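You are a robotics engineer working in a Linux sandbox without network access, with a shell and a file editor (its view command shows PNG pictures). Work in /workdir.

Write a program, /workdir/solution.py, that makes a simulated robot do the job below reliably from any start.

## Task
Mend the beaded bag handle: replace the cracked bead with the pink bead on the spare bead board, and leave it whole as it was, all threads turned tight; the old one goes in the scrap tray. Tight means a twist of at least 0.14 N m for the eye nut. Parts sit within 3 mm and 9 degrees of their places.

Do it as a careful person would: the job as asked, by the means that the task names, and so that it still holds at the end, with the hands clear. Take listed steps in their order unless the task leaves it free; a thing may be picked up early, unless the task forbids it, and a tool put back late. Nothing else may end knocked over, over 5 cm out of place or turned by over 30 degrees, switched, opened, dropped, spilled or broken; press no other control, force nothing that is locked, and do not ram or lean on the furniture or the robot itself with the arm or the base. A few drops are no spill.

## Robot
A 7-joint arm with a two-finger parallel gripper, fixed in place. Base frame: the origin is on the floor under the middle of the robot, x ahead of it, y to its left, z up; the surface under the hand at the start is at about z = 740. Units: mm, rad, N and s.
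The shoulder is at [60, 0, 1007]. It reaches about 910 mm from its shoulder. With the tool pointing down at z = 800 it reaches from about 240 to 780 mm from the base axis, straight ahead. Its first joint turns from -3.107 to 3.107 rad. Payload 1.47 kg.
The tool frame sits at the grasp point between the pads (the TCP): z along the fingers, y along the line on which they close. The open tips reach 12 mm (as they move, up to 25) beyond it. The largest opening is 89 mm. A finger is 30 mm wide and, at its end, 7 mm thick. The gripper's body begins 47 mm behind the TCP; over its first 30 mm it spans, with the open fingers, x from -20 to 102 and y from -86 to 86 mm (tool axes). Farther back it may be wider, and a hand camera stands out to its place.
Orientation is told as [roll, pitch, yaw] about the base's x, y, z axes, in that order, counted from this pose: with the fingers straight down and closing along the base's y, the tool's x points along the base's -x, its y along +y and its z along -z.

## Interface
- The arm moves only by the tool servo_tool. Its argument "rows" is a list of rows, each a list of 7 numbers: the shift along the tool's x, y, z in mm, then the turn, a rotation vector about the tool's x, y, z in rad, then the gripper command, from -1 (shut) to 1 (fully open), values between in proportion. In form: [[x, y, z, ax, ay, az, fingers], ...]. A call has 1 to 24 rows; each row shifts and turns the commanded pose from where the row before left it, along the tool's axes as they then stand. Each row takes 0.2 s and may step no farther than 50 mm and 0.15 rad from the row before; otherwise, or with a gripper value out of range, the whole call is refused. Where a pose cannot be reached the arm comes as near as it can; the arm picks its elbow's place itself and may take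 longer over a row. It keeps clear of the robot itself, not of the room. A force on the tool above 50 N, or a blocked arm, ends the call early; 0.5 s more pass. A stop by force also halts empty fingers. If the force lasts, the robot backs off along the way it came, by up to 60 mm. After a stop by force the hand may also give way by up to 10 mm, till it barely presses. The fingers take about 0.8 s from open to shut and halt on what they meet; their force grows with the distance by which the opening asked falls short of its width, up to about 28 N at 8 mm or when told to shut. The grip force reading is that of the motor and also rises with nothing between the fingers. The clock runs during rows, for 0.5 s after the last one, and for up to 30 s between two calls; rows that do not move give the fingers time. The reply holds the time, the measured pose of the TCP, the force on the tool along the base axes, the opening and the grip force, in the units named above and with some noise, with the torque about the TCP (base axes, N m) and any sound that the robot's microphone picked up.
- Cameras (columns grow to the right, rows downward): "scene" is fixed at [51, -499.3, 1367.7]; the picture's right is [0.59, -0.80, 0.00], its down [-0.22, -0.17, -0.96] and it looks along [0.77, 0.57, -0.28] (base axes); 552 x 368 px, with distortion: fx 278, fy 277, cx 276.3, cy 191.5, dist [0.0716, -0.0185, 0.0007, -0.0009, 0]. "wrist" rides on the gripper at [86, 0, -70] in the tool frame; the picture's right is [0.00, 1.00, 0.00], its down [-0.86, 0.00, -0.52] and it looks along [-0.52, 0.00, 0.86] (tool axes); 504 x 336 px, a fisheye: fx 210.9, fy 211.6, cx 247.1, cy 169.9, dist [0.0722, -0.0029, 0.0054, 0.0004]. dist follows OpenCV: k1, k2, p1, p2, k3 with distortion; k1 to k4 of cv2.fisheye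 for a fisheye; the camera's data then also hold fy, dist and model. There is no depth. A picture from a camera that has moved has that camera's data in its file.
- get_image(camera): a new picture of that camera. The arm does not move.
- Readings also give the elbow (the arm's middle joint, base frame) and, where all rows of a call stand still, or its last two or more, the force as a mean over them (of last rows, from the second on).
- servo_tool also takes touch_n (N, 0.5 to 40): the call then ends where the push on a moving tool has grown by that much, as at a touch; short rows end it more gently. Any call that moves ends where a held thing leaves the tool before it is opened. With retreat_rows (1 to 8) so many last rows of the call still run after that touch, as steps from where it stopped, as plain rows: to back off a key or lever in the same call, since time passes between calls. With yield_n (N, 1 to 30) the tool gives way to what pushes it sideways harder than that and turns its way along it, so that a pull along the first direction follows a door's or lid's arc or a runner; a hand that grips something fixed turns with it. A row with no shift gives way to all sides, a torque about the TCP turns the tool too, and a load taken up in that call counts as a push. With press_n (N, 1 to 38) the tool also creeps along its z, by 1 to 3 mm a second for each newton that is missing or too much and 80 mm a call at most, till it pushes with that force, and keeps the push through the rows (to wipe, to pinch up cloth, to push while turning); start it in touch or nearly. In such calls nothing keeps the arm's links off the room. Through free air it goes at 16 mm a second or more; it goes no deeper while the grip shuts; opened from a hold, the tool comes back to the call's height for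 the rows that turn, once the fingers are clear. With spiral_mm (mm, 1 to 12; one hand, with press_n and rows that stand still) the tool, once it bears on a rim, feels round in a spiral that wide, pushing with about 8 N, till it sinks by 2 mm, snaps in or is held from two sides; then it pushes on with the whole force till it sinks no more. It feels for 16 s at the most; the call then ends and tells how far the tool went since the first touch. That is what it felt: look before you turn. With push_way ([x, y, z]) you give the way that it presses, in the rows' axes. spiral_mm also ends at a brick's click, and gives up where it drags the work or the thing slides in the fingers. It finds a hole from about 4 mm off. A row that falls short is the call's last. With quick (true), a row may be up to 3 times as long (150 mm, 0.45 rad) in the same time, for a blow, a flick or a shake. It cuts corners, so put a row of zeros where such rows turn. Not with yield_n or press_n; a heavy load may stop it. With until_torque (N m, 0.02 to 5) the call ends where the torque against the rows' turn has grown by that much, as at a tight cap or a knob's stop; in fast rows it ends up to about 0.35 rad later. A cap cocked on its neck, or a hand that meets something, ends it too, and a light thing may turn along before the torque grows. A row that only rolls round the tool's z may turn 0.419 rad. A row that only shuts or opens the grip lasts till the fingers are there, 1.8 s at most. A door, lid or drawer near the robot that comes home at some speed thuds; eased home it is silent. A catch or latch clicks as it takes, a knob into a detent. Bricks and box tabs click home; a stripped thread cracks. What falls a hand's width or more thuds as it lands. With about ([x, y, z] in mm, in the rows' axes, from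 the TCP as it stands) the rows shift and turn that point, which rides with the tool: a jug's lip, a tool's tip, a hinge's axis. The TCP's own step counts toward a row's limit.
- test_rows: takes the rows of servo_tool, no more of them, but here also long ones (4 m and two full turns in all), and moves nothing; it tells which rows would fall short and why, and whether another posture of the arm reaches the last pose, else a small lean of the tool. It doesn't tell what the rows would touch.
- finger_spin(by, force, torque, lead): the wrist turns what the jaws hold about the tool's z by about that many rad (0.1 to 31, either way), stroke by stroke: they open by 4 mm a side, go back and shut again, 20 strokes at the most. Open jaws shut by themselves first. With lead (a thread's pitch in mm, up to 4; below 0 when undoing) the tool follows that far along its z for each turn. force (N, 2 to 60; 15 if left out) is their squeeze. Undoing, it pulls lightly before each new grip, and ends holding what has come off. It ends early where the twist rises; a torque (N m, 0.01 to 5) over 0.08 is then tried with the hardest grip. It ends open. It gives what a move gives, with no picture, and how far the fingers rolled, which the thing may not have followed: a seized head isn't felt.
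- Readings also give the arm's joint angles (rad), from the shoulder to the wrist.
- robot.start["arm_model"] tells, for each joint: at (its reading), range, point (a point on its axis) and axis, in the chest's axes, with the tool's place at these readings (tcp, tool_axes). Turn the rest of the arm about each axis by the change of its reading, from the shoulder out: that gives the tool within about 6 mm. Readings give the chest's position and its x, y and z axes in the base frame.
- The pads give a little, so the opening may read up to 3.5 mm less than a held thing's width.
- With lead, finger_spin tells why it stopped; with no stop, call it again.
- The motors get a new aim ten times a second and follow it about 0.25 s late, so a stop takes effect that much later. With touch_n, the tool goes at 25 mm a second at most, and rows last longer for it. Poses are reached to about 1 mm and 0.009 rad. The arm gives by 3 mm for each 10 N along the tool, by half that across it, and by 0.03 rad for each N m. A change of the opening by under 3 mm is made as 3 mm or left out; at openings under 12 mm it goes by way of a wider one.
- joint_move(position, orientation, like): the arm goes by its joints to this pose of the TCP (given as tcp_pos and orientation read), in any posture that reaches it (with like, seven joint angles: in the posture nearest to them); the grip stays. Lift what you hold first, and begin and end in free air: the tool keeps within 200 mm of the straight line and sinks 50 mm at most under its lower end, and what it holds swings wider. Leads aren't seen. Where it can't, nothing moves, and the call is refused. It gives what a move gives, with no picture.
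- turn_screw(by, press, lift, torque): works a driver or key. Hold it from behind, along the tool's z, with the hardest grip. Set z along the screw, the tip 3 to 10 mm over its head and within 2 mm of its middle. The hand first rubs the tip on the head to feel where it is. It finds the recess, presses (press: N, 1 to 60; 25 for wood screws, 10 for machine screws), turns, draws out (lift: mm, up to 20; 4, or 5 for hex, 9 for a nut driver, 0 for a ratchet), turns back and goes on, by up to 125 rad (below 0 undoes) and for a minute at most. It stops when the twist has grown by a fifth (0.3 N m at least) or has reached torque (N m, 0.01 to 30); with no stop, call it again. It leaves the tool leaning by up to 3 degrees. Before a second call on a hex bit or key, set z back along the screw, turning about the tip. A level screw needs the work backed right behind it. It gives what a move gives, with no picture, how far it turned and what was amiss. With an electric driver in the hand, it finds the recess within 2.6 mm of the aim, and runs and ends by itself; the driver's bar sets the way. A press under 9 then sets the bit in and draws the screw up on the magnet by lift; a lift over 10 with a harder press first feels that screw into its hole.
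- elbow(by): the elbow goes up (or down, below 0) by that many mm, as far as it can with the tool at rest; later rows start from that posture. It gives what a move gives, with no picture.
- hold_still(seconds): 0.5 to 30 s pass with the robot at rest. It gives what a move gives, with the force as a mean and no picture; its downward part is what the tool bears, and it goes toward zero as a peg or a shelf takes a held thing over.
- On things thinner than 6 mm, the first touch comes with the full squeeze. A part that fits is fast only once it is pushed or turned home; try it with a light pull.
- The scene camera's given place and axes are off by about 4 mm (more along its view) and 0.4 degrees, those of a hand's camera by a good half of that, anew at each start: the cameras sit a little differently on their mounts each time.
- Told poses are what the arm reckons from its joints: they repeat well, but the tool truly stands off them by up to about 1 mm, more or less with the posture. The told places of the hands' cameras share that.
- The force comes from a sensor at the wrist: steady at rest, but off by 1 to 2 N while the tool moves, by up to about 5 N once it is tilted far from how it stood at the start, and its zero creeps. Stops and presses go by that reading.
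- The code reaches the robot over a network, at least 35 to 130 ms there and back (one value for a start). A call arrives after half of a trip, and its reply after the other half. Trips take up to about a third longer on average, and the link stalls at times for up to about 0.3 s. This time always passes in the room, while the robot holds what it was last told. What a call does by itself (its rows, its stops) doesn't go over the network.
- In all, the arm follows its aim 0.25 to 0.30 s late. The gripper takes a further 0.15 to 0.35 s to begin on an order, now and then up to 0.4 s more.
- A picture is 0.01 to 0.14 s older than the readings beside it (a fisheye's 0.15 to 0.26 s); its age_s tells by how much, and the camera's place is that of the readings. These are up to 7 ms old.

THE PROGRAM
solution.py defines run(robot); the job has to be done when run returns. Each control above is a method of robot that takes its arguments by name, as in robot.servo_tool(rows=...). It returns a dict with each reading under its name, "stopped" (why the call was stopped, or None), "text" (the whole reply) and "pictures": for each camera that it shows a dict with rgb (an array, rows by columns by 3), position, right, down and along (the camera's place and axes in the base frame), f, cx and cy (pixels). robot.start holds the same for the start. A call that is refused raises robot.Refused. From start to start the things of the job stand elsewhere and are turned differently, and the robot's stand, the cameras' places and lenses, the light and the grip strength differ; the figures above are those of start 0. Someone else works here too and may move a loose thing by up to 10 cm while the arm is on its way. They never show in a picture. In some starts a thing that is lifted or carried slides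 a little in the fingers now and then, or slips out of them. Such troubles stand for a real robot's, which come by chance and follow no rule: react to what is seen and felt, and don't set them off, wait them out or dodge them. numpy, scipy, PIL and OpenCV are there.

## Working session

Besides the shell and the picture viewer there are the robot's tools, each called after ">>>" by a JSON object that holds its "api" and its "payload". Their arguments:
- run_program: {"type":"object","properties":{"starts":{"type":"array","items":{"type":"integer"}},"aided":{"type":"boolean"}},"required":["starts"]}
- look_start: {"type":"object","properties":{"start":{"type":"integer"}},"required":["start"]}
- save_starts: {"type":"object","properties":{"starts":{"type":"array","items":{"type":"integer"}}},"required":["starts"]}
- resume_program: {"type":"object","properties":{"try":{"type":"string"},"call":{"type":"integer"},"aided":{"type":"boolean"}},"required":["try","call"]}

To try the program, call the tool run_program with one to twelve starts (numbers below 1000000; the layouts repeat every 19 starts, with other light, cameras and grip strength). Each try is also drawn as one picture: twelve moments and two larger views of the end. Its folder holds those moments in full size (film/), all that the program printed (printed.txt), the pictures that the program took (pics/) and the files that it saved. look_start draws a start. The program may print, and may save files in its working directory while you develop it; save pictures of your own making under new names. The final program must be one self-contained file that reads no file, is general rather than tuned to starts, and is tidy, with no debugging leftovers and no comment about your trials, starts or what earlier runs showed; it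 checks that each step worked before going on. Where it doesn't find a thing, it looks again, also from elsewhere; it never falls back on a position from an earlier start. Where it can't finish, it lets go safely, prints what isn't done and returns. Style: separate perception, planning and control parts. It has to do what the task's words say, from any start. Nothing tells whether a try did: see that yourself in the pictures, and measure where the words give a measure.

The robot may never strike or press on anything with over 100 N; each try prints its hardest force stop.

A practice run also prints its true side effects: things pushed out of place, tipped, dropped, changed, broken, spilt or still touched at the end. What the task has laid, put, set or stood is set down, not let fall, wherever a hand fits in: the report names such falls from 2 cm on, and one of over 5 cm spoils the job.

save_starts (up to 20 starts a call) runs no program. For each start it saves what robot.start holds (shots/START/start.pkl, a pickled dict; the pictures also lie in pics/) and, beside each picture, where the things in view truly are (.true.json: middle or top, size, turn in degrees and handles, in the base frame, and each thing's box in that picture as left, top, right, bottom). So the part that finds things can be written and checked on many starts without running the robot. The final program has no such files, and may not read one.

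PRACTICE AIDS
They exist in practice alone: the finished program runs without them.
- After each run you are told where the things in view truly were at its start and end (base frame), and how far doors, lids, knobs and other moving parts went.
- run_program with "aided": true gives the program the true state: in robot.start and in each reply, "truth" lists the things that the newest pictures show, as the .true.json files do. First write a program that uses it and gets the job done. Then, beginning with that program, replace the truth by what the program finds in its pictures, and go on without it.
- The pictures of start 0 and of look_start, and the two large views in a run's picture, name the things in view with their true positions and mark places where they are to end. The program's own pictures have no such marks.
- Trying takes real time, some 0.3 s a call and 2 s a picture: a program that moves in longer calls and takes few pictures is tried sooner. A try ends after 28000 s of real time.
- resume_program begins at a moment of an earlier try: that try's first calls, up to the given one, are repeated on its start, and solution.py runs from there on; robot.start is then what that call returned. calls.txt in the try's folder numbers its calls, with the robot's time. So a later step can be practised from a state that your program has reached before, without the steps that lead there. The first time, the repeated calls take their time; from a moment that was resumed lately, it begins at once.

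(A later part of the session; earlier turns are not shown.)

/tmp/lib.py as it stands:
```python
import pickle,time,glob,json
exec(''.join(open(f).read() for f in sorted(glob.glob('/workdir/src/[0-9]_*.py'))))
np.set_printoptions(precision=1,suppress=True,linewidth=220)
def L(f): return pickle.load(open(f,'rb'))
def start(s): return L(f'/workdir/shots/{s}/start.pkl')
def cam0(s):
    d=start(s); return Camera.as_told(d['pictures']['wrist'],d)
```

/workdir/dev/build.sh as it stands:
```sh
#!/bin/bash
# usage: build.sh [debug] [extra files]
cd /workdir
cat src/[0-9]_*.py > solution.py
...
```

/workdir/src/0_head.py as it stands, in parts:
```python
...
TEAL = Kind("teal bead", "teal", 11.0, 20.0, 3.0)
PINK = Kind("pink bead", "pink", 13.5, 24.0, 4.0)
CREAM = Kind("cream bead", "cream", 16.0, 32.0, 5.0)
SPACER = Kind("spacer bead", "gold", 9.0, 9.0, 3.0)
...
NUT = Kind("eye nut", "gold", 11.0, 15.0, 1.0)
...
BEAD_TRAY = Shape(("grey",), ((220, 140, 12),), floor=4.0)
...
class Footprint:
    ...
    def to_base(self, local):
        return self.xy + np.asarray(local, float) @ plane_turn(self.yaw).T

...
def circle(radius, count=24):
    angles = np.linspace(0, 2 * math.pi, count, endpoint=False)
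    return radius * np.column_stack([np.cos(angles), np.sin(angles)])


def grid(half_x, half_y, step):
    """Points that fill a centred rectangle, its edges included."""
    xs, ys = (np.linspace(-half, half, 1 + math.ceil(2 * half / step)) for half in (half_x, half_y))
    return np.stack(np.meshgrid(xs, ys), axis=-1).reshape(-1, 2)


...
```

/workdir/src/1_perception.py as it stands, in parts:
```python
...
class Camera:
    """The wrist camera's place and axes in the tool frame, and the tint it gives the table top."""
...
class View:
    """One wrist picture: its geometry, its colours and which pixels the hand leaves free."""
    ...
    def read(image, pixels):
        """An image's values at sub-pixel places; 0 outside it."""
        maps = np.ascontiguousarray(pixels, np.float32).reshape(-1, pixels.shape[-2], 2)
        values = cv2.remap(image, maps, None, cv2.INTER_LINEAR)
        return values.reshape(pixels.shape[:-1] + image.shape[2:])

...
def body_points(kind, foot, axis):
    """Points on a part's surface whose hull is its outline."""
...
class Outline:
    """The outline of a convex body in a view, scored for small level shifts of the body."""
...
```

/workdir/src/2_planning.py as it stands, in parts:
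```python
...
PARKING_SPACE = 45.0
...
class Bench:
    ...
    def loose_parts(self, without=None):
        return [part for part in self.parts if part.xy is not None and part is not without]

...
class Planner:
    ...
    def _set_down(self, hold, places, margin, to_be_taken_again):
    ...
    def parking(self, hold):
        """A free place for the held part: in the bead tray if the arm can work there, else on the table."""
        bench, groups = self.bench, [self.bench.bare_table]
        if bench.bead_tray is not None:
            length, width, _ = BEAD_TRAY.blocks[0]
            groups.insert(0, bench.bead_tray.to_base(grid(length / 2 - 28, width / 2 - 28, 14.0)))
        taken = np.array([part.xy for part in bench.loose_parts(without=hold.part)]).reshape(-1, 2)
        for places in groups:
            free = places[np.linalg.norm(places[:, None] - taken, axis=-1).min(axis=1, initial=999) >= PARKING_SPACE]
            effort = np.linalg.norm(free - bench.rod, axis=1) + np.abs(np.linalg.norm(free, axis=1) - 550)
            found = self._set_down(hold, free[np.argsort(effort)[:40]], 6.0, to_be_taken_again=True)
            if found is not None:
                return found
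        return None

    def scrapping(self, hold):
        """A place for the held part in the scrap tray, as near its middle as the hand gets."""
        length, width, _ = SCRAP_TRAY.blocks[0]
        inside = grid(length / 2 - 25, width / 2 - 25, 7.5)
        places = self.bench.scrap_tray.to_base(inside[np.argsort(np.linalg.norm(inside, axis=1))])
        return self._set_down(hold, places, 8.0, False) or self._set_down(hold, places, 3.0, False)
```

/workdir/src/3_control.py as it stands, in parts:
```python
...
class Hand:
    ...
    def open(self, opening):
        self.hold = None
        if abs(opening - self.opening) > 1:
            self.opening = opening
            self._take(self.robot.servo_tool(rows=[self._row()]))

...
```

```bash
if [ "$1" = debug ]; then shift; cat dev/debug_tail.py "$@" >> solution.py; fi
python3 -m py_compile solution.py && wc -l solution.py
E
chmod +x dev/build.sh; dev/build.sh debug; python3 /tmp/t4.py | head -7
cat > /tmp/t6.py <<'E'
exec(open('/tmp/lib.py').read())
# offline plan check on the true layouts
def bench_of(st):
    D=[L(f'/workdir/runs/012_start{st}/snap_{i:03d}.pkl') for i in range(5)]
    T={t['name']:t for d in D for t in d['truth'] if 'centre' in t and (t['name']!='pink bead' or t['centre'][2]<770)}
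    b=Bench(); F=lambda sh,n:Footprint(sh,np.array(T[n]['centre'][:2]),math.radians(T[n]['yaw']))
    b.jig=F(JIG,'eye nut'); b.rod=b.jig.xy; b.bead_tray=F(BEAD_TRAY,'bead tray'); b.scrap_tray=F(SCRAP_TRAY,'scrap tray'); b.board=F(BOARD,'spare bead board')
    v=View(cam0(st),D[0]['pic'],D[0]); b.bare_table=find_bare_table(v,740,b.rod,280)
    b.paper=find_paper(View(cam0(st),D[1]['pic'],D[1]),740,b.rod,450,b.bead_tray)
    b.spare.xy=np.array(T['pink bead']['centre'][:2]); b.spare.floor=740
    if st==16: b.spare.lying=True; b.spare.angle=math.radians(-57+90)
    return b
for st in (4,7,10,11,13,14,16):
    t=time.time(); b=bench_of(st); P=Planner(start(st),b); h=P.rod_heading()
    o=[st,'paper',len(b.paper),round(wrap(h-bearing(b.rod)),2),[P.side_look(p,0) is not None for p in (b.on_rod[1],b.on_rod[5])],P.overview(b.rod) is not None]
    o+=['nut q4',[None if (q:=P.arm.posture(eye_grip(at(b.rod,917),bearing(b.rod)+s).pose.above(z))) is None else round(q[3],2) for s in (-1.57,0,1.57) for z in (0,b.cruise_z)]]
    o+=['\n   ']
    while len(b.on_rod)>1:
        p=b.on_rod[-1]; foot=at(b.rod,b.seat_z(p)); g=eye_grip(foot,h) if p is b.nut else pinch(p.kind,foot,h,LEAN)
        hold=Hold(p,g,g.pose.axes.T@(foot-g.pose.tcp),g.pose.axes.T@UP,20); b.on_rod.pop()
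        r=P.parking(hold) if len(b.on_rod)>1 else P.scrapping(hold)
        if r is None: o.append('NONE'); continue
        p.xy,p.floor=r[1].xy,r[1].floor; o.append(f'{p.xy.round()} {p.floor:.0f} {r[0].swing:.1f}')
    g=P.pick(b.spare); o+=['spare',None if g is None else (round(g.pose.swing,2),round(g.pose.tilt,2),round(clearance(g.pose,g.opening,b.obstacles(b.spare)),1)),round(time.time()-t,1)]
    print(*o)
E
python3 /tmp/t6.py
```

```text
1697 solution.py
4 [2.5 5.5] eye 90 -90.0 paper 365 [ 238. -298.] [1046.   216.   831.7] bare 306
7 [-1.   4.5] eye 90 -90.0 paper 361 [ 214. -266.] [1096.   264.   816.4] bare 293
10 [3.  5.5] eye 93 -90.0 paper 0 0 0 bare 294
11 [1.5 4.5] eye 90 -90.0 paper 344 [ 238. -298.] [1046.   192.   831.7] bare 303
13 [2.5 4.5] eye 90 -90.0 paper 109 [ 246. -170.] [966.  202.  801.1] bare 320
14 [5.  1.5] eye 45 -135.0 paper 33 [  94. -210.] [ 700.  -594.   785.8] bare 251
16 [4.5 1. ] eye 90 -90.0 paper 70 [166. -34.] [838.  222.  801.1] bare 253
4 paper 1750 -0.8 [True, True] True nut q4 [np.float64(1.48), np.float64(1.41), np.float64(1.48), np.float64(1.41), np.float64(1.48), np.float64(1.41)] 
    [520. 210.] 740 -0.8 [598. 422.] 744 -0.8 [654. 422.] 744 -0.8 [598. 476.] 744 -0.8 [654. 476.] 744 -0.8 [626. 517.] 744 -0.6 [720.  20.] 744 -0.8 spare (-0.81, 0.82, np.float64(4.2)) 1.4
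7 paper 2037 -0.8 [True, True] True nut q4 [np.float64(1.19), np.float64(1.09), np.float64(1.19), np.float64(1.09), np.float64(1.19), np.float64(1.09)] 
    [550. 210.] 740 -0.8 [648. 422.] 744 -0.8 [704. 422.] 744 -0.8 [648. 476.] 744 -0.8 [704. 476.] 744 -0.8 [648. 531.] 744 -0.8 [770.  20.] 744 -0.8 spare (-0.61, 0.82, np.float64(4.2)) 1.4
10 paper 1729 -0.8 [True, True] True nut q4 [np.float64(1.05), np.float64(0.94), np.float64(1.05), np.float64(0.94), np.float64(1.05), np.float64(0.94)] 
    [600. 130.] 740 -0.8 [698. 322.] 744 -0.8 [754. 322.] 744 -0.8 [698. 376.] 744 -0.8 [754. 376.] 744 -0.8 [698. 431.] 744 -0.8 [820. -80.] 744 -0.8 spare (0.81, 0.82, np.float64(14.6)) 1.3
11 paper 1556 -0.8 [True, True] True nut q4 [np.float64(1.48), np.float64(1.41), np.float64(1.48), np.float64(1.41), np.float64(1.48), np.float64(1.41)] 
    [520. 190.] 740 -0.8 [598. 422.] 744 -0.8 [654. 422.] 744 -0.8 [598. 476.] 744 -0.8 [654. 476.] 744 -0.8 [626. 517.] 744 -0.6 [720.  20.] 744 -0.8 spare (-0.81, 0.82, np.float64(12.6)) 1.3
13 paper 1871 -0.8 [True, True] True nut q4 [np.float64(1.35), np.float64(1.27), np.float64(1.35), np.float64(1.27), np.float64(1.35), np.float64(1.27)] 
    [540. 160.] 740 -0.8 [598. 472.] 744 -0.8 [654. 472.] 744 -0.8 [598. 526.] 744 -0.8 [654. 526.] 744 -0.8 [626. 567.] 744 -0.6 [508. 266.] 744 -0.8 spare (-0.81, 0.82, np.float64(6.7)) 1.5
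14 paper 2009 -0.8 [True, True] True nut q4 [np.float64(1.03), np.float64(0.91), np.float64(1.03), np.float64(0.91), np.float64(1.03), np.float64(0.91)] 
    [ 486. -364.] 740 -0.8 [ 686. -302.] 744 -0.8 [ 726. -341.] 744 -0.8 [ 725. -263.] 744 -0.8 [ 764. -303.] 744 -0.8 [ 763. -224.] 744 -0.8 [ 508. -637.] 744 0.6 spare (-0.81, 0.82, np.float64(17.1)) 1.0
16 paper 2030 -0.8 [True, True] True nut q4 [np.float64(1.59), np.float64(1.51), np.float64(1.59), np.float64(1.51), np.float64(1.59), np.float64(1.51)] 
    [598. 358.] 744 -0.8 [598. 413.] 744 -0.8 [668. 372.] 744 -0.6 [654. 426.] 744 -0.8 [598. 467.] 744 -0.8 [654. 481.] 744 -0.6 [720. -30.] 744 -0.8 spare (0.25, -0.44, np.float64(3.7)) 0.6
```

```bash
cd /workdir; python3 - <<'E'
s=open('src/2_planning.py').read()
old=s[s.index('        bench, groups = self.bench, [self.bench.bare_table]'):s.index('    def scrapping')]
new='''        bench, areas = self.bench, [(self.bench.bare_table, 2 * PARKING_SPACE)]
        if bench.bead_tray is not None:
            length, width, _ = BEAD_TRAY.blocks[0]
            areas.insert(0, (bench.bead_tray.to_base(grid(length / 2 - 28, width / 2 - 28, 14.0)), PARKING_SPACE))
        taken = np.array([bench.rod] + [part.xy for part in bench.loose_parts(without=hold.part)])
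        for places, space in areas:
            free = places[np.linalg.norm(places[:, None] - taken, axis=-1).min(axis=1) >= space]
            effort = np.linalg.norm(free - bench.rod, axis=1) + np.abs(np.linalg.norm(free, axis=1) - 550)
            found = self._set_down(hold, free[np.argsort(effort)[:40]], 6.0, to_be_taken_again=True)
            if found is not None:
                return found
        return None

'''
s=s.replace(old,new); open('src/2_planning.py','w').write(s)
E
dev/build.sh debug; wc -l src/*
```

```text
1697 solution.py
  169 src/0_head.py
  412 src/1_perception.py
  398 src/2_planning.py
  657 src/3_control.py
 1636 total
```

>>> {"api": "run_program", "payload": {"starts": [0], "aided": true}}

```text
start 0: the program ran to its end; ended at 803 s after 463 calls; force stops 0; side effects: none; picture: runs/014_start0/film.png
truly, at the start (base frame, mm): teal bead middle [650.0, 250.0, 789.0], turned -90.0 degrees; pink bead middle [742.0, 227.0, 752.0], turned 34.0 degrees; cream bead middle [650.0, 250.0, 848.0], turned -90.0 degrees; pink bead middle [650.0, 250.0, 885.0], turned -90.0 degrees; teal bead middle [650.0, 250.0, 907.0], turned -90.0 degrees; eye nut middle [650.0, 250.0, 935.0], turned -90.0 degrees; cracked bead middle [650.0, 250.0, 811.0], turned -90.0 degrees; scrap tray top [758.0, 93.0, 744.0], turned -176.0 degrees; red bead middle [660.0, 80.0, 764.0], turned -90.0 degrees; blue bead middle [660.0, -40.0, 762.0], turned -90.0 degrees
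truly, at the end (base frame, mm): teal bead middle [650.0, 251.0, 789.0], turned -92.0 degrees; pink bead middle [650.0, 251.0, 811.0], turned -66.0 degrees; cream bead middle [649.0, 250.0, 848.0], turned -93.0 degrees; spacer bead middle [649.0, 250.0, 868.0], turned -103.0 degrees; pink bead middle [650.0, 251.0, 885.0], turned -93.0 degrees; teal bead middle [649.0, 251.0, 907.0], turned -104.0 degrees; eye nut middle [650.0, 250.0, 935.0], turned -85.0 degrees; cracked bead middle [759.0, 93.0, 756.0], turned 13.0 degrees; scrap tray top [758.0, 93.0, 744.0], turned -176.0 degrees; red bead middle [660.0, 80.0, 764.0], turned -90.0 degrees; spare bead board middle [660.0, 20.0, 751.0], turned -90.0 degrees
done: take off the eye nut
done: take off the teal bead
done: take off the pink bead
done: take off the spacer bead
done: take off the cream bead
done: take off the spacer bead
done: put the cracked bead in the scrap tray
done: thread on the spare bead
done: thread on the spacer bead
done: thread on the cream bead
done: thread on the spacer bead
done: thread on the pink bead
done: thread on the teal bead
the eye nut is tight at 0.21 N m
done: screw on and tighten the eye nut
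the handle is mended
```

```bash
cd /workdir; cut -c1-170 runs/014_start0/log.txt | sed 's/ q=\[.*//' | head -230
```

```text
LOOK 0 _size_up/survey/_look2 t=6.6 tcp=[578.0, 248.6, 1050.3]
  find_mount_error [-0.9  1.9  1.5]
LOOK 1 overview/look_from/_look2 t=9.5 tcp=[585.1, 259.4, 1049.9]
LOOK 2 measure_handle/look_from/_look2 t=15.5 tcp=[643.2, 257.3, 995.7]
  fit_body eye nut [ 0.5 -3.3] 1.97
LOOK 3 measure_handle/look_from/_look2 t=17.8 tcp=[643.7, 253.4, 995.8]
  fit_body eye nut [ 0.  -0.3] 2.00
  find_eye_angle 92
  _take STOP stopped in row 13: the force on the tool changed by as much as was asked; the commanded pose now lies on the row's line, as far along as the tool got 
  feel True off [0.2 0.6 7.6] F [-0.3, -0.2, 0.9]
  _feel_handle_top 952.56
LOOK 4 find_cracked_bead/look_from/_look2 t=41.1 tcp=[532.3, 202.9, 818.6]
  crack_strength 0.167
LOOK 5 find_cracked_bead/look_from/_look2 t=43.9 tcp=[532.5, 203.6, 892.5]
  crack_strength 0.035
  shut_on True 5.9 of 6.0
  shut_on True 5.9 of 6.0
  shut_on True 5.9 of 6.0
  shut_on True 5.9 of 6.0
  shut_on True 5.9 of 6.0
  shut_on True 5.9 of 6.0
  shut_on True 5.9 of 6.0
  shut_on True 5.9 of 6.0
  shut_on True 5.9 of 6.0
  shut_on True 5.9 of 6.0
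  shut_on True 5.9 of 6.0
  rest -2.3
  _comes_free False empty -0.08 turns 5.05
  shut_on True 5.9 of 6.0
  rest -2.36
  _comes_free False empty -0.01 turns 5.55
  shut_on True 5.9 of 6.0
  rest -0.57
  rest -0.61
  _comes_free True empty 0.08 turns 6.00
  _set_down None
  _set_down [550.1 214. ] floor 740 swing -0.80 tilt 0.00 lying False
  _take STOP stopped in row 8: the force on the tool changed by as much as was asked; the commanded pose now lies on the row's line, as far along as the tool got 
  feel True off [0.5 0.4 5.5] F [-0.6, -0.4, 0.2]
  _carry === eye nut _park t=213.2
LOOK 6 _pinch_on_rod/look_from/_look2 t=218.2 tcp=[642.8, 253.8, 975.8]
  fit_rod_tip [650.3 250.4] 1.61 | truth teal bead err [0.3 0.4] z 789.0 yaw -89.0 tilt 0
  shut_on True 21.4 of 22.0
  _set_down [646.8 422.2] floor 744 swing -0.81 tilt 0.82 lying False
  _take STOP stopped in row 7: the force on the tool changed by as much as was asked; the commanded pose now lies on the row's line, as far along as the tool got 
  feel True off [-0.2 -0.3  5.2] F [-0.3, -0.7, 0.5]
  _carry === teal bead _park t=235.0
LOOK 7 _pinch_on_rod/look_from/_look2 t=241.2 tcp=[643.1, 254.2, 975.8]
  fit_rod_tip [650.  250.5] 1.46 | truth teal bead err [-0.   0.5] z 789.0 yaw -89.0 tilt 0
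  shut_on True 26.4 of 27.0
  _set_down [702.8 422.2] floor 744 swing -0.81 tilt 0.82 lying False
  _take STOP stopped in row 8: the force on the tool changed by as much as was asked; the commanded pose now lies on the row's line, as far along as the tool got 
  feel True off [0.3 0.2 5.4] F [-0.4, -0.2, 0.7]
  _carry === pink bead _park t=258.5
LOOK 8 _pinch_on_rod/look_from/_look2 t=264.7 tcp=[643.1, 253.6, 972.1]
  fit_rod_tip [650.8 250.6] 1.50 | truth teal bead err [0.8 0.6] z 789.0 yaw -89.0 tilt 0
  shut_on True 17.5 of 18.0
  _set_down [646.8 476.8] floor 744 swing -0.81 tilt 0.82 lying False
  _take STOP stopped in row 8: the force on the tool changed by as much as was asked; the commanded pose now lies on the row's line, as far along as the tool got 
  feel True off [0.1 0.1 5.1] F [-0.2, -0.4, 0.3]
  _carry === spacer bead _park t=282.6
LOOK 9 _pinch_on_rod/look_from/_look2 t=289.0 tcp=[643.5, 253.8, 976.7]
  fit_rod_tip [650.2 250.4] 0.98 | truth teal bead err [0.2 0.4] z 789.0 yaw -89.0 tilt 0
  shut_on True 31.4 of 32.0
  _set_down [702.8 476.8] floor 744 swing -0.81 tilt 0.81 lying False
  _take STOP stopped in row 9: the force on the tool changed by as much as was asked; the commanded pose now lies on the row's line, as far along as the tool got 
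  feel True off [0.5 0.4 5. ] F [-0.2, -0.6, 0.8]
  _carry === cream bead _park t=309.9
LOOK 10 _pinch_on_rod/look_from/_look2 t=316.3 tcp=[642.6, 253.4, 972.3]
  fit_rod_tip [650.1 251.5] 1.18 | truth teal bead err [0.1 1.5] z 789.0 yaw -89.0 tilt 0
  shut_on True 17.5 of 18.0
  _set_down [646.8 531.5] floor 744 swing -0.81 tilt 0.82 lying False
  _take STOP stopped in row 8: the force on the tool changed by as much as was asked; the commanded pose now lies on the row's line, as far along as the tool got 
  feel True off [-0.9  0.5  4.9] F [-0.5, -0.8, 0.8]
  _carry === spacer bead _park t=337.9
LOOK 11 _pinch_on_rod/look_from/_look2 t=344.2 tcp=[642.3, 254.1, 976.5]
  fit_rod_tip [649.2 250.7] 1.22 | truth handle rod err [0.2 0.7] z 839.0 yaw -89.0 tilt 0
  shut_on True 26.4 of 27.0
LOOK 12 _scrap/find_scrap_tray/_look2 t=359.7 tcp=[692.0, 115.7, 990.0]
   held truth cracked bead [-0.2 -0.3  0.4] {'tilt': 31, 'yaw': -87.0}
  _set_down [759.1  94. ] floor 744 swing 1.26 tilt 0.81 lying False
  _take STOP stopped in row 9: the force on the tool changed by as much as was asked; the commanded pose now lies on the row's line, as far along as the tool got 
  feel True off [ 0.3 -0.2  5.1] F [-0.6, -0.5, 1.3]
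LOOK 13 _inspect/look_from/_look2 t=385.1 tcp=[751.6, 97.7, 822.5]
  recognise cracked bead [759.3  93.9] floor 744 lying False 79 | truth cracked bead err [0.3 0.9] z 756.0 yaw 13.0 tilt 0
LOOK 14 _in_scrap_tray/find_scrap_tray/_look2 t=389.1 tcp=[691.8, 114.2, 989.8]
  _carry === cracked bead _scrap t=389.1
LOOK 15 _inspect/look_from/_look2 t=398.4 tcp=[731.3, 222.5, 818.7]
  recognise spare bead [741.6 227.8] floor 740 lying False 0 | truth pink bead err [-0.4  0.8] z 752.0 yaw 34.0 tilt 0
LOOK 16 _inspect/look_from/_look2 t=400.9 tcp=[739.2, 220.2, 818.2]
  recognise spare bead [741.9 228. ] floor 740 lying False 0 | truth pink bead err [-0.1  1. ] z 752.0 yaw 34.0 tilt 0
  pick swing 1.01 tilt 0.82 ready True
LOOK 17 _take_from_table/_pick/_look2 t=406.8 tcp=[739.0, 220.9, 773.6]
  fit_body pink bead [-0.  -0.7] 2.33
  shut_on True 26.1 of 27.0
LOOK 18 _thread/_check_hold/_look2 t=417.9 tcp=[643.2, 252.9, 975.1]
   held truth pink bead [ 0.5 -0.   1. ] {'tilt': 0, 'yaw': -64.0}
  fit_body pink bead [ 0.5 -0.2] 2.63
  _slip_over_tip in at 915.3
  _take STOP stopped in row 8: the force on the tool changed by as much as was asked; the commanded pose now lies on the row's line, as far along as the tool got 
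  feel True off [0.6 0.2 3.7] F [-0.5, -0.8, 0.8]
  _carry === spare bead _thread t=432.2
LOOK 19 _inspect/look_from/_look2 t=439.0 tcp=[639.1, 531.7, 818.4]
  recognise spacer bead [645.8 532.2] floor 744 lying False -6 | truth spacer bead err [-0.2  0.2] z 748.0 yaw -73.0 tilt 0
  pick swing -0.81 tilt 0.82 ready True
LOOK 20 _take_from_table/_pick/_look2 t=444.9 tcp=[637.5, 532.6, 773.8]
  fit_body spacer bead [-0.3  0.3] 2.59
  shut_on True 17.2 of 18.0
LOOK 21 _thread/_check_hold/_look2 t=452.5 tcp=[643.1, 253.7, 971.7]
   held truth spacer bead [ 0.8 -0.5  0.2] {'tilt': 1, 'yaw': -95.0}
  fit_body spacer bead [ 1.2 -0.2] 3.04
  _slip_over_tip in at 914.7
  _take STOP stopped in row 8: the force on the tool changed by as much as was asked; the commanded pose now lies on the row's line, as far along as the tool got 
  feel True off [ 0.4 -0.4  3.9] F [-0.3, -0.8, 0.5]
  _carry === spacer bead _thread t=465.6
LOOK 22 _inspect/look_from/_look2 t=472.5 tcp=[695.2, 478.8, 822.5]
  recognise cream bead [703.2 477.8] floor 744 lying False -12 | truth cream bead err [0.2 0.8] z 760.0 yaw -77.0 tilt 0
  pick swing -0.81 tilt 0.82 ready True
LOOK 23 _take_from_table/_pick/_look2 t=478.6 tcp=[695.2, 479.4, 778.2]
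  fit_body cream bead [ 0.  -0.5] 1.82
  shut_on True 31.4 of 32.0
LOOK 24 _thread/_check_hold/_look2 t=486.0 tcp=[642.6, 253.7, 974.5]
   held truth cream bead [-0.3 -0.2  0.9] {'tilt': 0, 'yaw': -90.0}
  fit_body cream bead [0.7 0. ] 1.06
  _slip_over_tip in at 914.2
  _take STOP stopped in row 8: the force on the tool changed by as much as was asked; the commanded pose now lies on the row's line, as far along as the tool got 
  feel True off [0.1 0.  3.8] F [-0.2, -0.7, 0.8]
  _carry === cream bead _thread t=498.6
LOOK 25 _inspect/look_from/_look2 t=505.6 tcp=[639.7, 476.2, 818.3]
  recognise spacer bead [646.5 477.2] floor 744 lying False -9 | truth spacer bead err [-0.5  0.2] z 748.0 yaw -75.0 tilt 0
  pick swing -0.61 tilt 0.82 ready True
LOOK 26 _take_from_table/_pick/_look2 t=512.3 tcp=[639.1, 476.5, 773.3]
  fit_body spacer bead [-0.2 -0. ] 2.59
  shut_on True 17.2 of 18.0
LOOK 27 _thread/_check_hold/_look2 t=519.4 tcp=[644.0, 253.3, 971.1]
   held truth spacer bead [ 0.5 -0.3  0.2] {'tilt': 0, 'yaw': -100.0}
  fit_body spacer bead [0.8 0. ] 2.95
  _slip_over_tip in at 914.3
  _take STOP stopped in row 8: the force on the tool changed by as much as was asked; the commanded pose now lies on the row's line, as far along as the tool got 
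  feel True off [0.5 0.2 3.7] F [-0.5, -0.5, 0.6]
  _carry === spacer bead _thread t=530.5
LOOK 28 _inspect/look_from/_look2 t=536.6 tcp=[695.4, 424.1, 821.8]
  recognise pink bead [702.8 422.8] floor 744 lying False -15 | truth pink bead err [-0.2  0.8] z 756.0 yaw -80.0 tilt 0
  pick swing -0.81 tilt 0.82 ready True
LOOK 29 _take_from_table/_pick/_look2 t=542.7 tcp=[695.5, 424.6, 777.3]
  fit_body pink bead [ 0.5 -0.5] 2.22
  shut_on True 26.4 of 27.0
LOOK 30 _thread/_check_hold/_look2 t=549.9 tcp=[643.4, 253.7, 975.2]
   held truth pink bead [-0.8 -0.3  0.5] {'tilt': 0, 'yaw': -90.0}
  fit_body pink bead [-0.3 -0.2] 2.56
  _slip_over_tip in at 914.9
  _take STOP stopped in row 8: the force on the tool changed by as much as was asked; the commanded pose now lies on the row's line, as far along as the tool got 
  feel True off [ 0.6 -0.3  3.9] F [-0.3, -0.6, 0.5]
  _carry === pink bead _thread t=560.6
LOOK 31 _inspect/look_from/_look2 t=566.6 tcp=[638.1, 424.3, 820.9]
  recognise teal bead [645.9 422.3] floor 744 lying False -13 | truth teal bead err [-0.1  0.3] z 754.0 yaw -77.0 tilt 0
  pick swing -0.61 tilt 0.82 ready True
LOOK 32 _take_from_table/_pick/_look2 t=574.5 tcp=[637.7, 422.1, 776.4]
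  fit_body teal bead [-0.  -0.2] 2.35
  shut_on True 21.1 of 22.0
LOOK 33 _thread/_check_hold/_look2 t=581.8 tcp=[642.5, 253.9, 974.2]
   held truth teal bead [ 0.2 -0.6 -0.4] {'tilt': 0, 'yaw': -101.0}
  fit_body teal bead [0.8 0. ] 2.06
  _slip_over_tip in at 915.1
  _take STOP stopped in row 8: the force on the tool changed by as much as was asked; the commanded pose now lies on the row's line, as far along as the tool got 
  feel True off [0.4 0.1 3.8] F [-0.4, -0.8, 0.6]
  _carry === teal bead _thread t=591.4
LOOK 34 _inspect/look_from/_look2 t=597.1 tcp=[542.8, 216.6, 816.2]
  find_eye_angle 155
  recognise eye nut [550.9 214.1] floor 740 lying False 155 | truth eye nut err [-0.1  0.1] z 758.0 yaw 155.0 tilt 0
  pick swing -0.81 tilt 0.00 ready True
LOOK 35 _take_from_table/_pick/_look2 t=605.9 tcp=[550.5, 214.3, 784.0]
  fit_body eye nut [-0.8 -0. ] 1.01
  shut_on True 5.9 of 6.0
LOOK 36 _screw_on/_check_hold/_look2 t=616.9 tcp=[650.1, 249.9, 982.7]
   held truth eye nut [ 0.1 -0.3  0.6] {'tilt': 0, 'yaw': -60.0}
  fit_body eye nut [-0.3 -0.5] 1.27
  rest -0.43
  _take STOP stopped in row 8: the force on the tool changed by as much as was asked; the commanded pose now lies on the row's line, as far along as the tool got 
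  feel True off [-0.2  0.3  2.9] F [-0.9, -0.4, 0.9]
  _slip_over_tip in at 922.5
  rest -1.95
  _comes_free False empty 0.07 turns 5.47
  shut_on True 5.9 of 6.0
  shut_on True 5.9 of 6.0
  shut_on True 5.9 of 6.0
  shut_on True 5.9 of 6.0
  shut_on True 5.9 of 6.0
  shut_on True 5.9 of 6.0
  shut_on True 5.9 of 6.0
  shut_on True 5.9 of 6.0
  shut_on True 5.9 of 6.0
  shut_on True 5.9 of 6.0
  shut_on True 5.9 of 6.0
  _take STOP stopped in row 16: the torque grew by the amount asked; the commanded pose is now the measured one 
  torque -0.03 heading -57
  torque 0.08 heading -65
  torque 0.1 heading -74
  torque 0.17 heading -82
  torque 0.21 heading -87
  _take STOP stopped in row 12: the force on the tool changed by as much as was asked; the commanded pose now lies on the row's line, as far along as the tool got 
  feel True off [0.4 0.1 8. ] F [-1.5, -0.7, 0.8]
  _feel_handle_top 952.56
  _carry === eye nut _screw_on t=779.5
LOOK 37 _inspect/look_from/_look2 t=791.3 tcp=[752.6, 97.1, 822.9]
  recognise cracked bead [759.7  94.1] floor 744 lying False 79 | truth cracked bead err [0.7 1.1] z 756.0 yaw 13.0 tilt 0
LOOK 38 _in_scrap_tray/find_scrap_tray/_look2 t=796.1 tcp=[692.7, 115.3, 989.9]
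LOOK 39 stand_clear/look_from/_look2 t=802.7 tcp=[390.3, 181.2, 1049.2]
```

View /workdir/runs/014_start0/film.png

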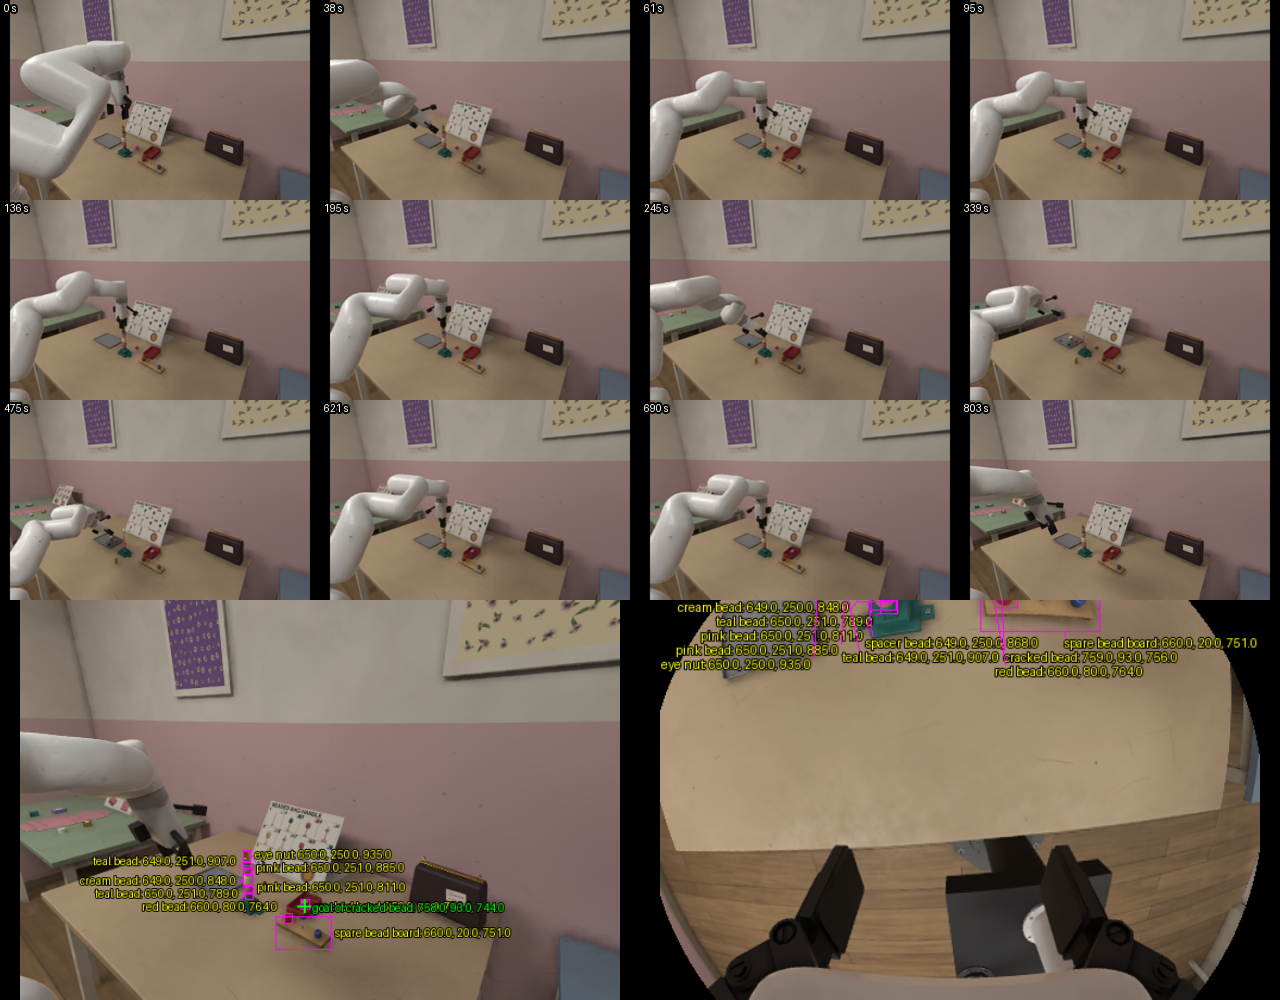

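```bash
cd /workdir; ls -l --time-style=full-iso runs/012_*/calls.txt runs/012_*/snap_000.pkl runs/014_start0/snap_0{00,05,06,12,36,37}.pkl | awk '{print $7,$9}'; nproc; sed -n 28,50p runs/014_start0/calls.txt | cut -c1-150; grep -o 'q=\[.*' runs/014_start0/log.txt | awk 'NR%3==0'
```

```text
00:00:00.000000000 runs/012_start10/calls.txt
01:43:17.552919680 runs/012_start10/snap_000.pkl
00:00:00.000000000 runs/012_start11/calls.txt
01:43:17.562900459 runs/012_start11/snap_000.pkl
00:00:00.000000000 runs/012_start13/calls.txt
01:43:39.551455598 runs/012_start13/snap_000.pkl
00:00:00.000000000 runs/012_start14/calls.txt
01:43:16.756033207 runs/012_start14/snap_000.pkl
00:00:00.000000000 runs/012_start16/calls.txt
01:43:38.367319939 runs/012_start16/snap_000.pkl
00:00:00.000000000 runs/012_start4/calls.txt
01:43:15.269771716 runs/012_start4/snap_000.pkl
00:00:00.000000000 runs/012_start7/calls.txt
01:43:39.968357584 runs/012_start7/snap_000.pkl
02:10:41.565642829 runs/014_start0/snap_000.pkl
02:11:16.532228005 runs/014_start0/snap_005.pkl
02:17:17.532953477 runs/014_start0/snap_006.pkl
02:19:06.188051431 runs/014_start0/snap_012.pkl
02:22:32.703779581 runs/014_start0/snap_036.pkl
02:27:40.939790846 runs/014_start0/snap_037.pkl
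2
28 49.3 s servo_tool
29 50.9 s servo_tool
30 52.4 s servo_tool
31 54.4 s servo_tool
32 55.4 s hold_still
33 56.8 s servo_tool
34 57.7 s servo_tool
35 58.9 s servo_tool
36 61.2 s servo_tool
37 62.0 s servo_tool
38 63.1 s hold_still
39 64.4 s servo_tool
40 68.2 s servo_tool
41 69.7 s servo_tool
42 72.1 s servo_tool
43 72.8 s servo_tool
44 73.9 s hold_still
45 75.2 s servo_tool
46 79.0 s servo_tool
47 80.2 s servo_tool
48 82.5 s servo_tool
49 83.3 s servo_tool
50 84.3 s hold_still
q=[ 0.7  0.3 -0.2  1.8 -0.9  0.8  1.6]
q=[ 0.3  0.1  0.3  2.4 -1.7  0.6  2.2]
q=[ 1.   0.3 -0.4  1.9 -0.9  0.7  1.6]
q=[ 1.   0.3 -0.4  1.8 -0.9  0.7  1.6]
q=[ 0.3  0.4 -0.1  1.5 -0.1  1.   0.6]
q=[ 0.   1.   0.2  1.4  1.   0.8 -1.9]
q=[ 0.9  1.2 -0.1  1.  -0.9  0.7  1.7]
q=[ 0.8  1.2 -0.1  0.9 -0.9  0.8  1.6]
q=[ 0.9  1.  -0.2  1.4 -1.2  0.4  1.8]
q=[ 0.8  1.1 -0.2  1.2 -0.9  0.7  1.7]
q=[ 0.9  0.9 -0.3  1.6 -1.2  0.4  1.9]
q=[ 0.6  0.5 -0.2  2.   0.2  0.7  0.7]
q=[ 0.2  0.4  0.1  1.5 -0.2  1.   0.6]
```

```bash
cd /workdir; cat > dev/show.py <<'E'
import sys
exec(open('/tmp/lib.py').read())
# usage: show.py out cols scale crop run:idx,idx ...   (draws the held part's model)
out,cols,S,crop=sys.argv[1],int(sys.argv[2]),float(sys.argv[3]),sys.argv[4]
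KINDS={'teal bead':TEAL,'pink bead':PINK,'spare bead':PINK,'cracked bead':PINK,'cream bead':CREAM,'spacer bead':SPACER,'eye nut':NUT}
ims=[]
for a in sys.argv[5:]:
    run,idx=a.split(':')
    for i in idx.split(','):
        d=L(f'/workdir/runs/{run}/snap_{int(i):03d}.pkl'); v=View(Camera(*d['camera']),d['pic'],d)
        rgb=d['pic']['rgb'].astype(float); rgb=np.clip(255*(rgb/np.percentile(rgb,99.5))**0.75,0,255).astype(np.uint8)
        im=cv2.resize(rgb,None,fx=S,fy=S,interpolation=cv2.INTER_CUBIC)
        if d['hold']:
            n,f,ax=d['hold']; o=Outline(v,body_points(KINDS[n],v.tcp+v.tool@f,v.tool@ax))
            for p in o.pixels: cv2.circle(im,tuple(int(x) for x in (p+0.5)*S),1,(0,255,0),-1)
        if crop!='-':
            l,t,r,b=[int(int(x)*S) for x in crop.split(',')]; im=im[t:b,l:r].copy()
        cv2.putText(im,f'{run[4:]}:{i}',(3,14),0,0.5,(255,255,0),1); ims.append(im)
while len(ims)%cols: ims.append(ims[0]*0)
cv2.imwrite(out,np.vstack([np.hstack(ims[i:i+cols]) for i in range(0,len(ims),cols)])[...,::-1])
E
python3 dev/show.py /tmp/m.png 5 3 190,150,310,280 014_start0:18,21,24,33,36,17,20,23,34,35
```

```text
(no output)
```

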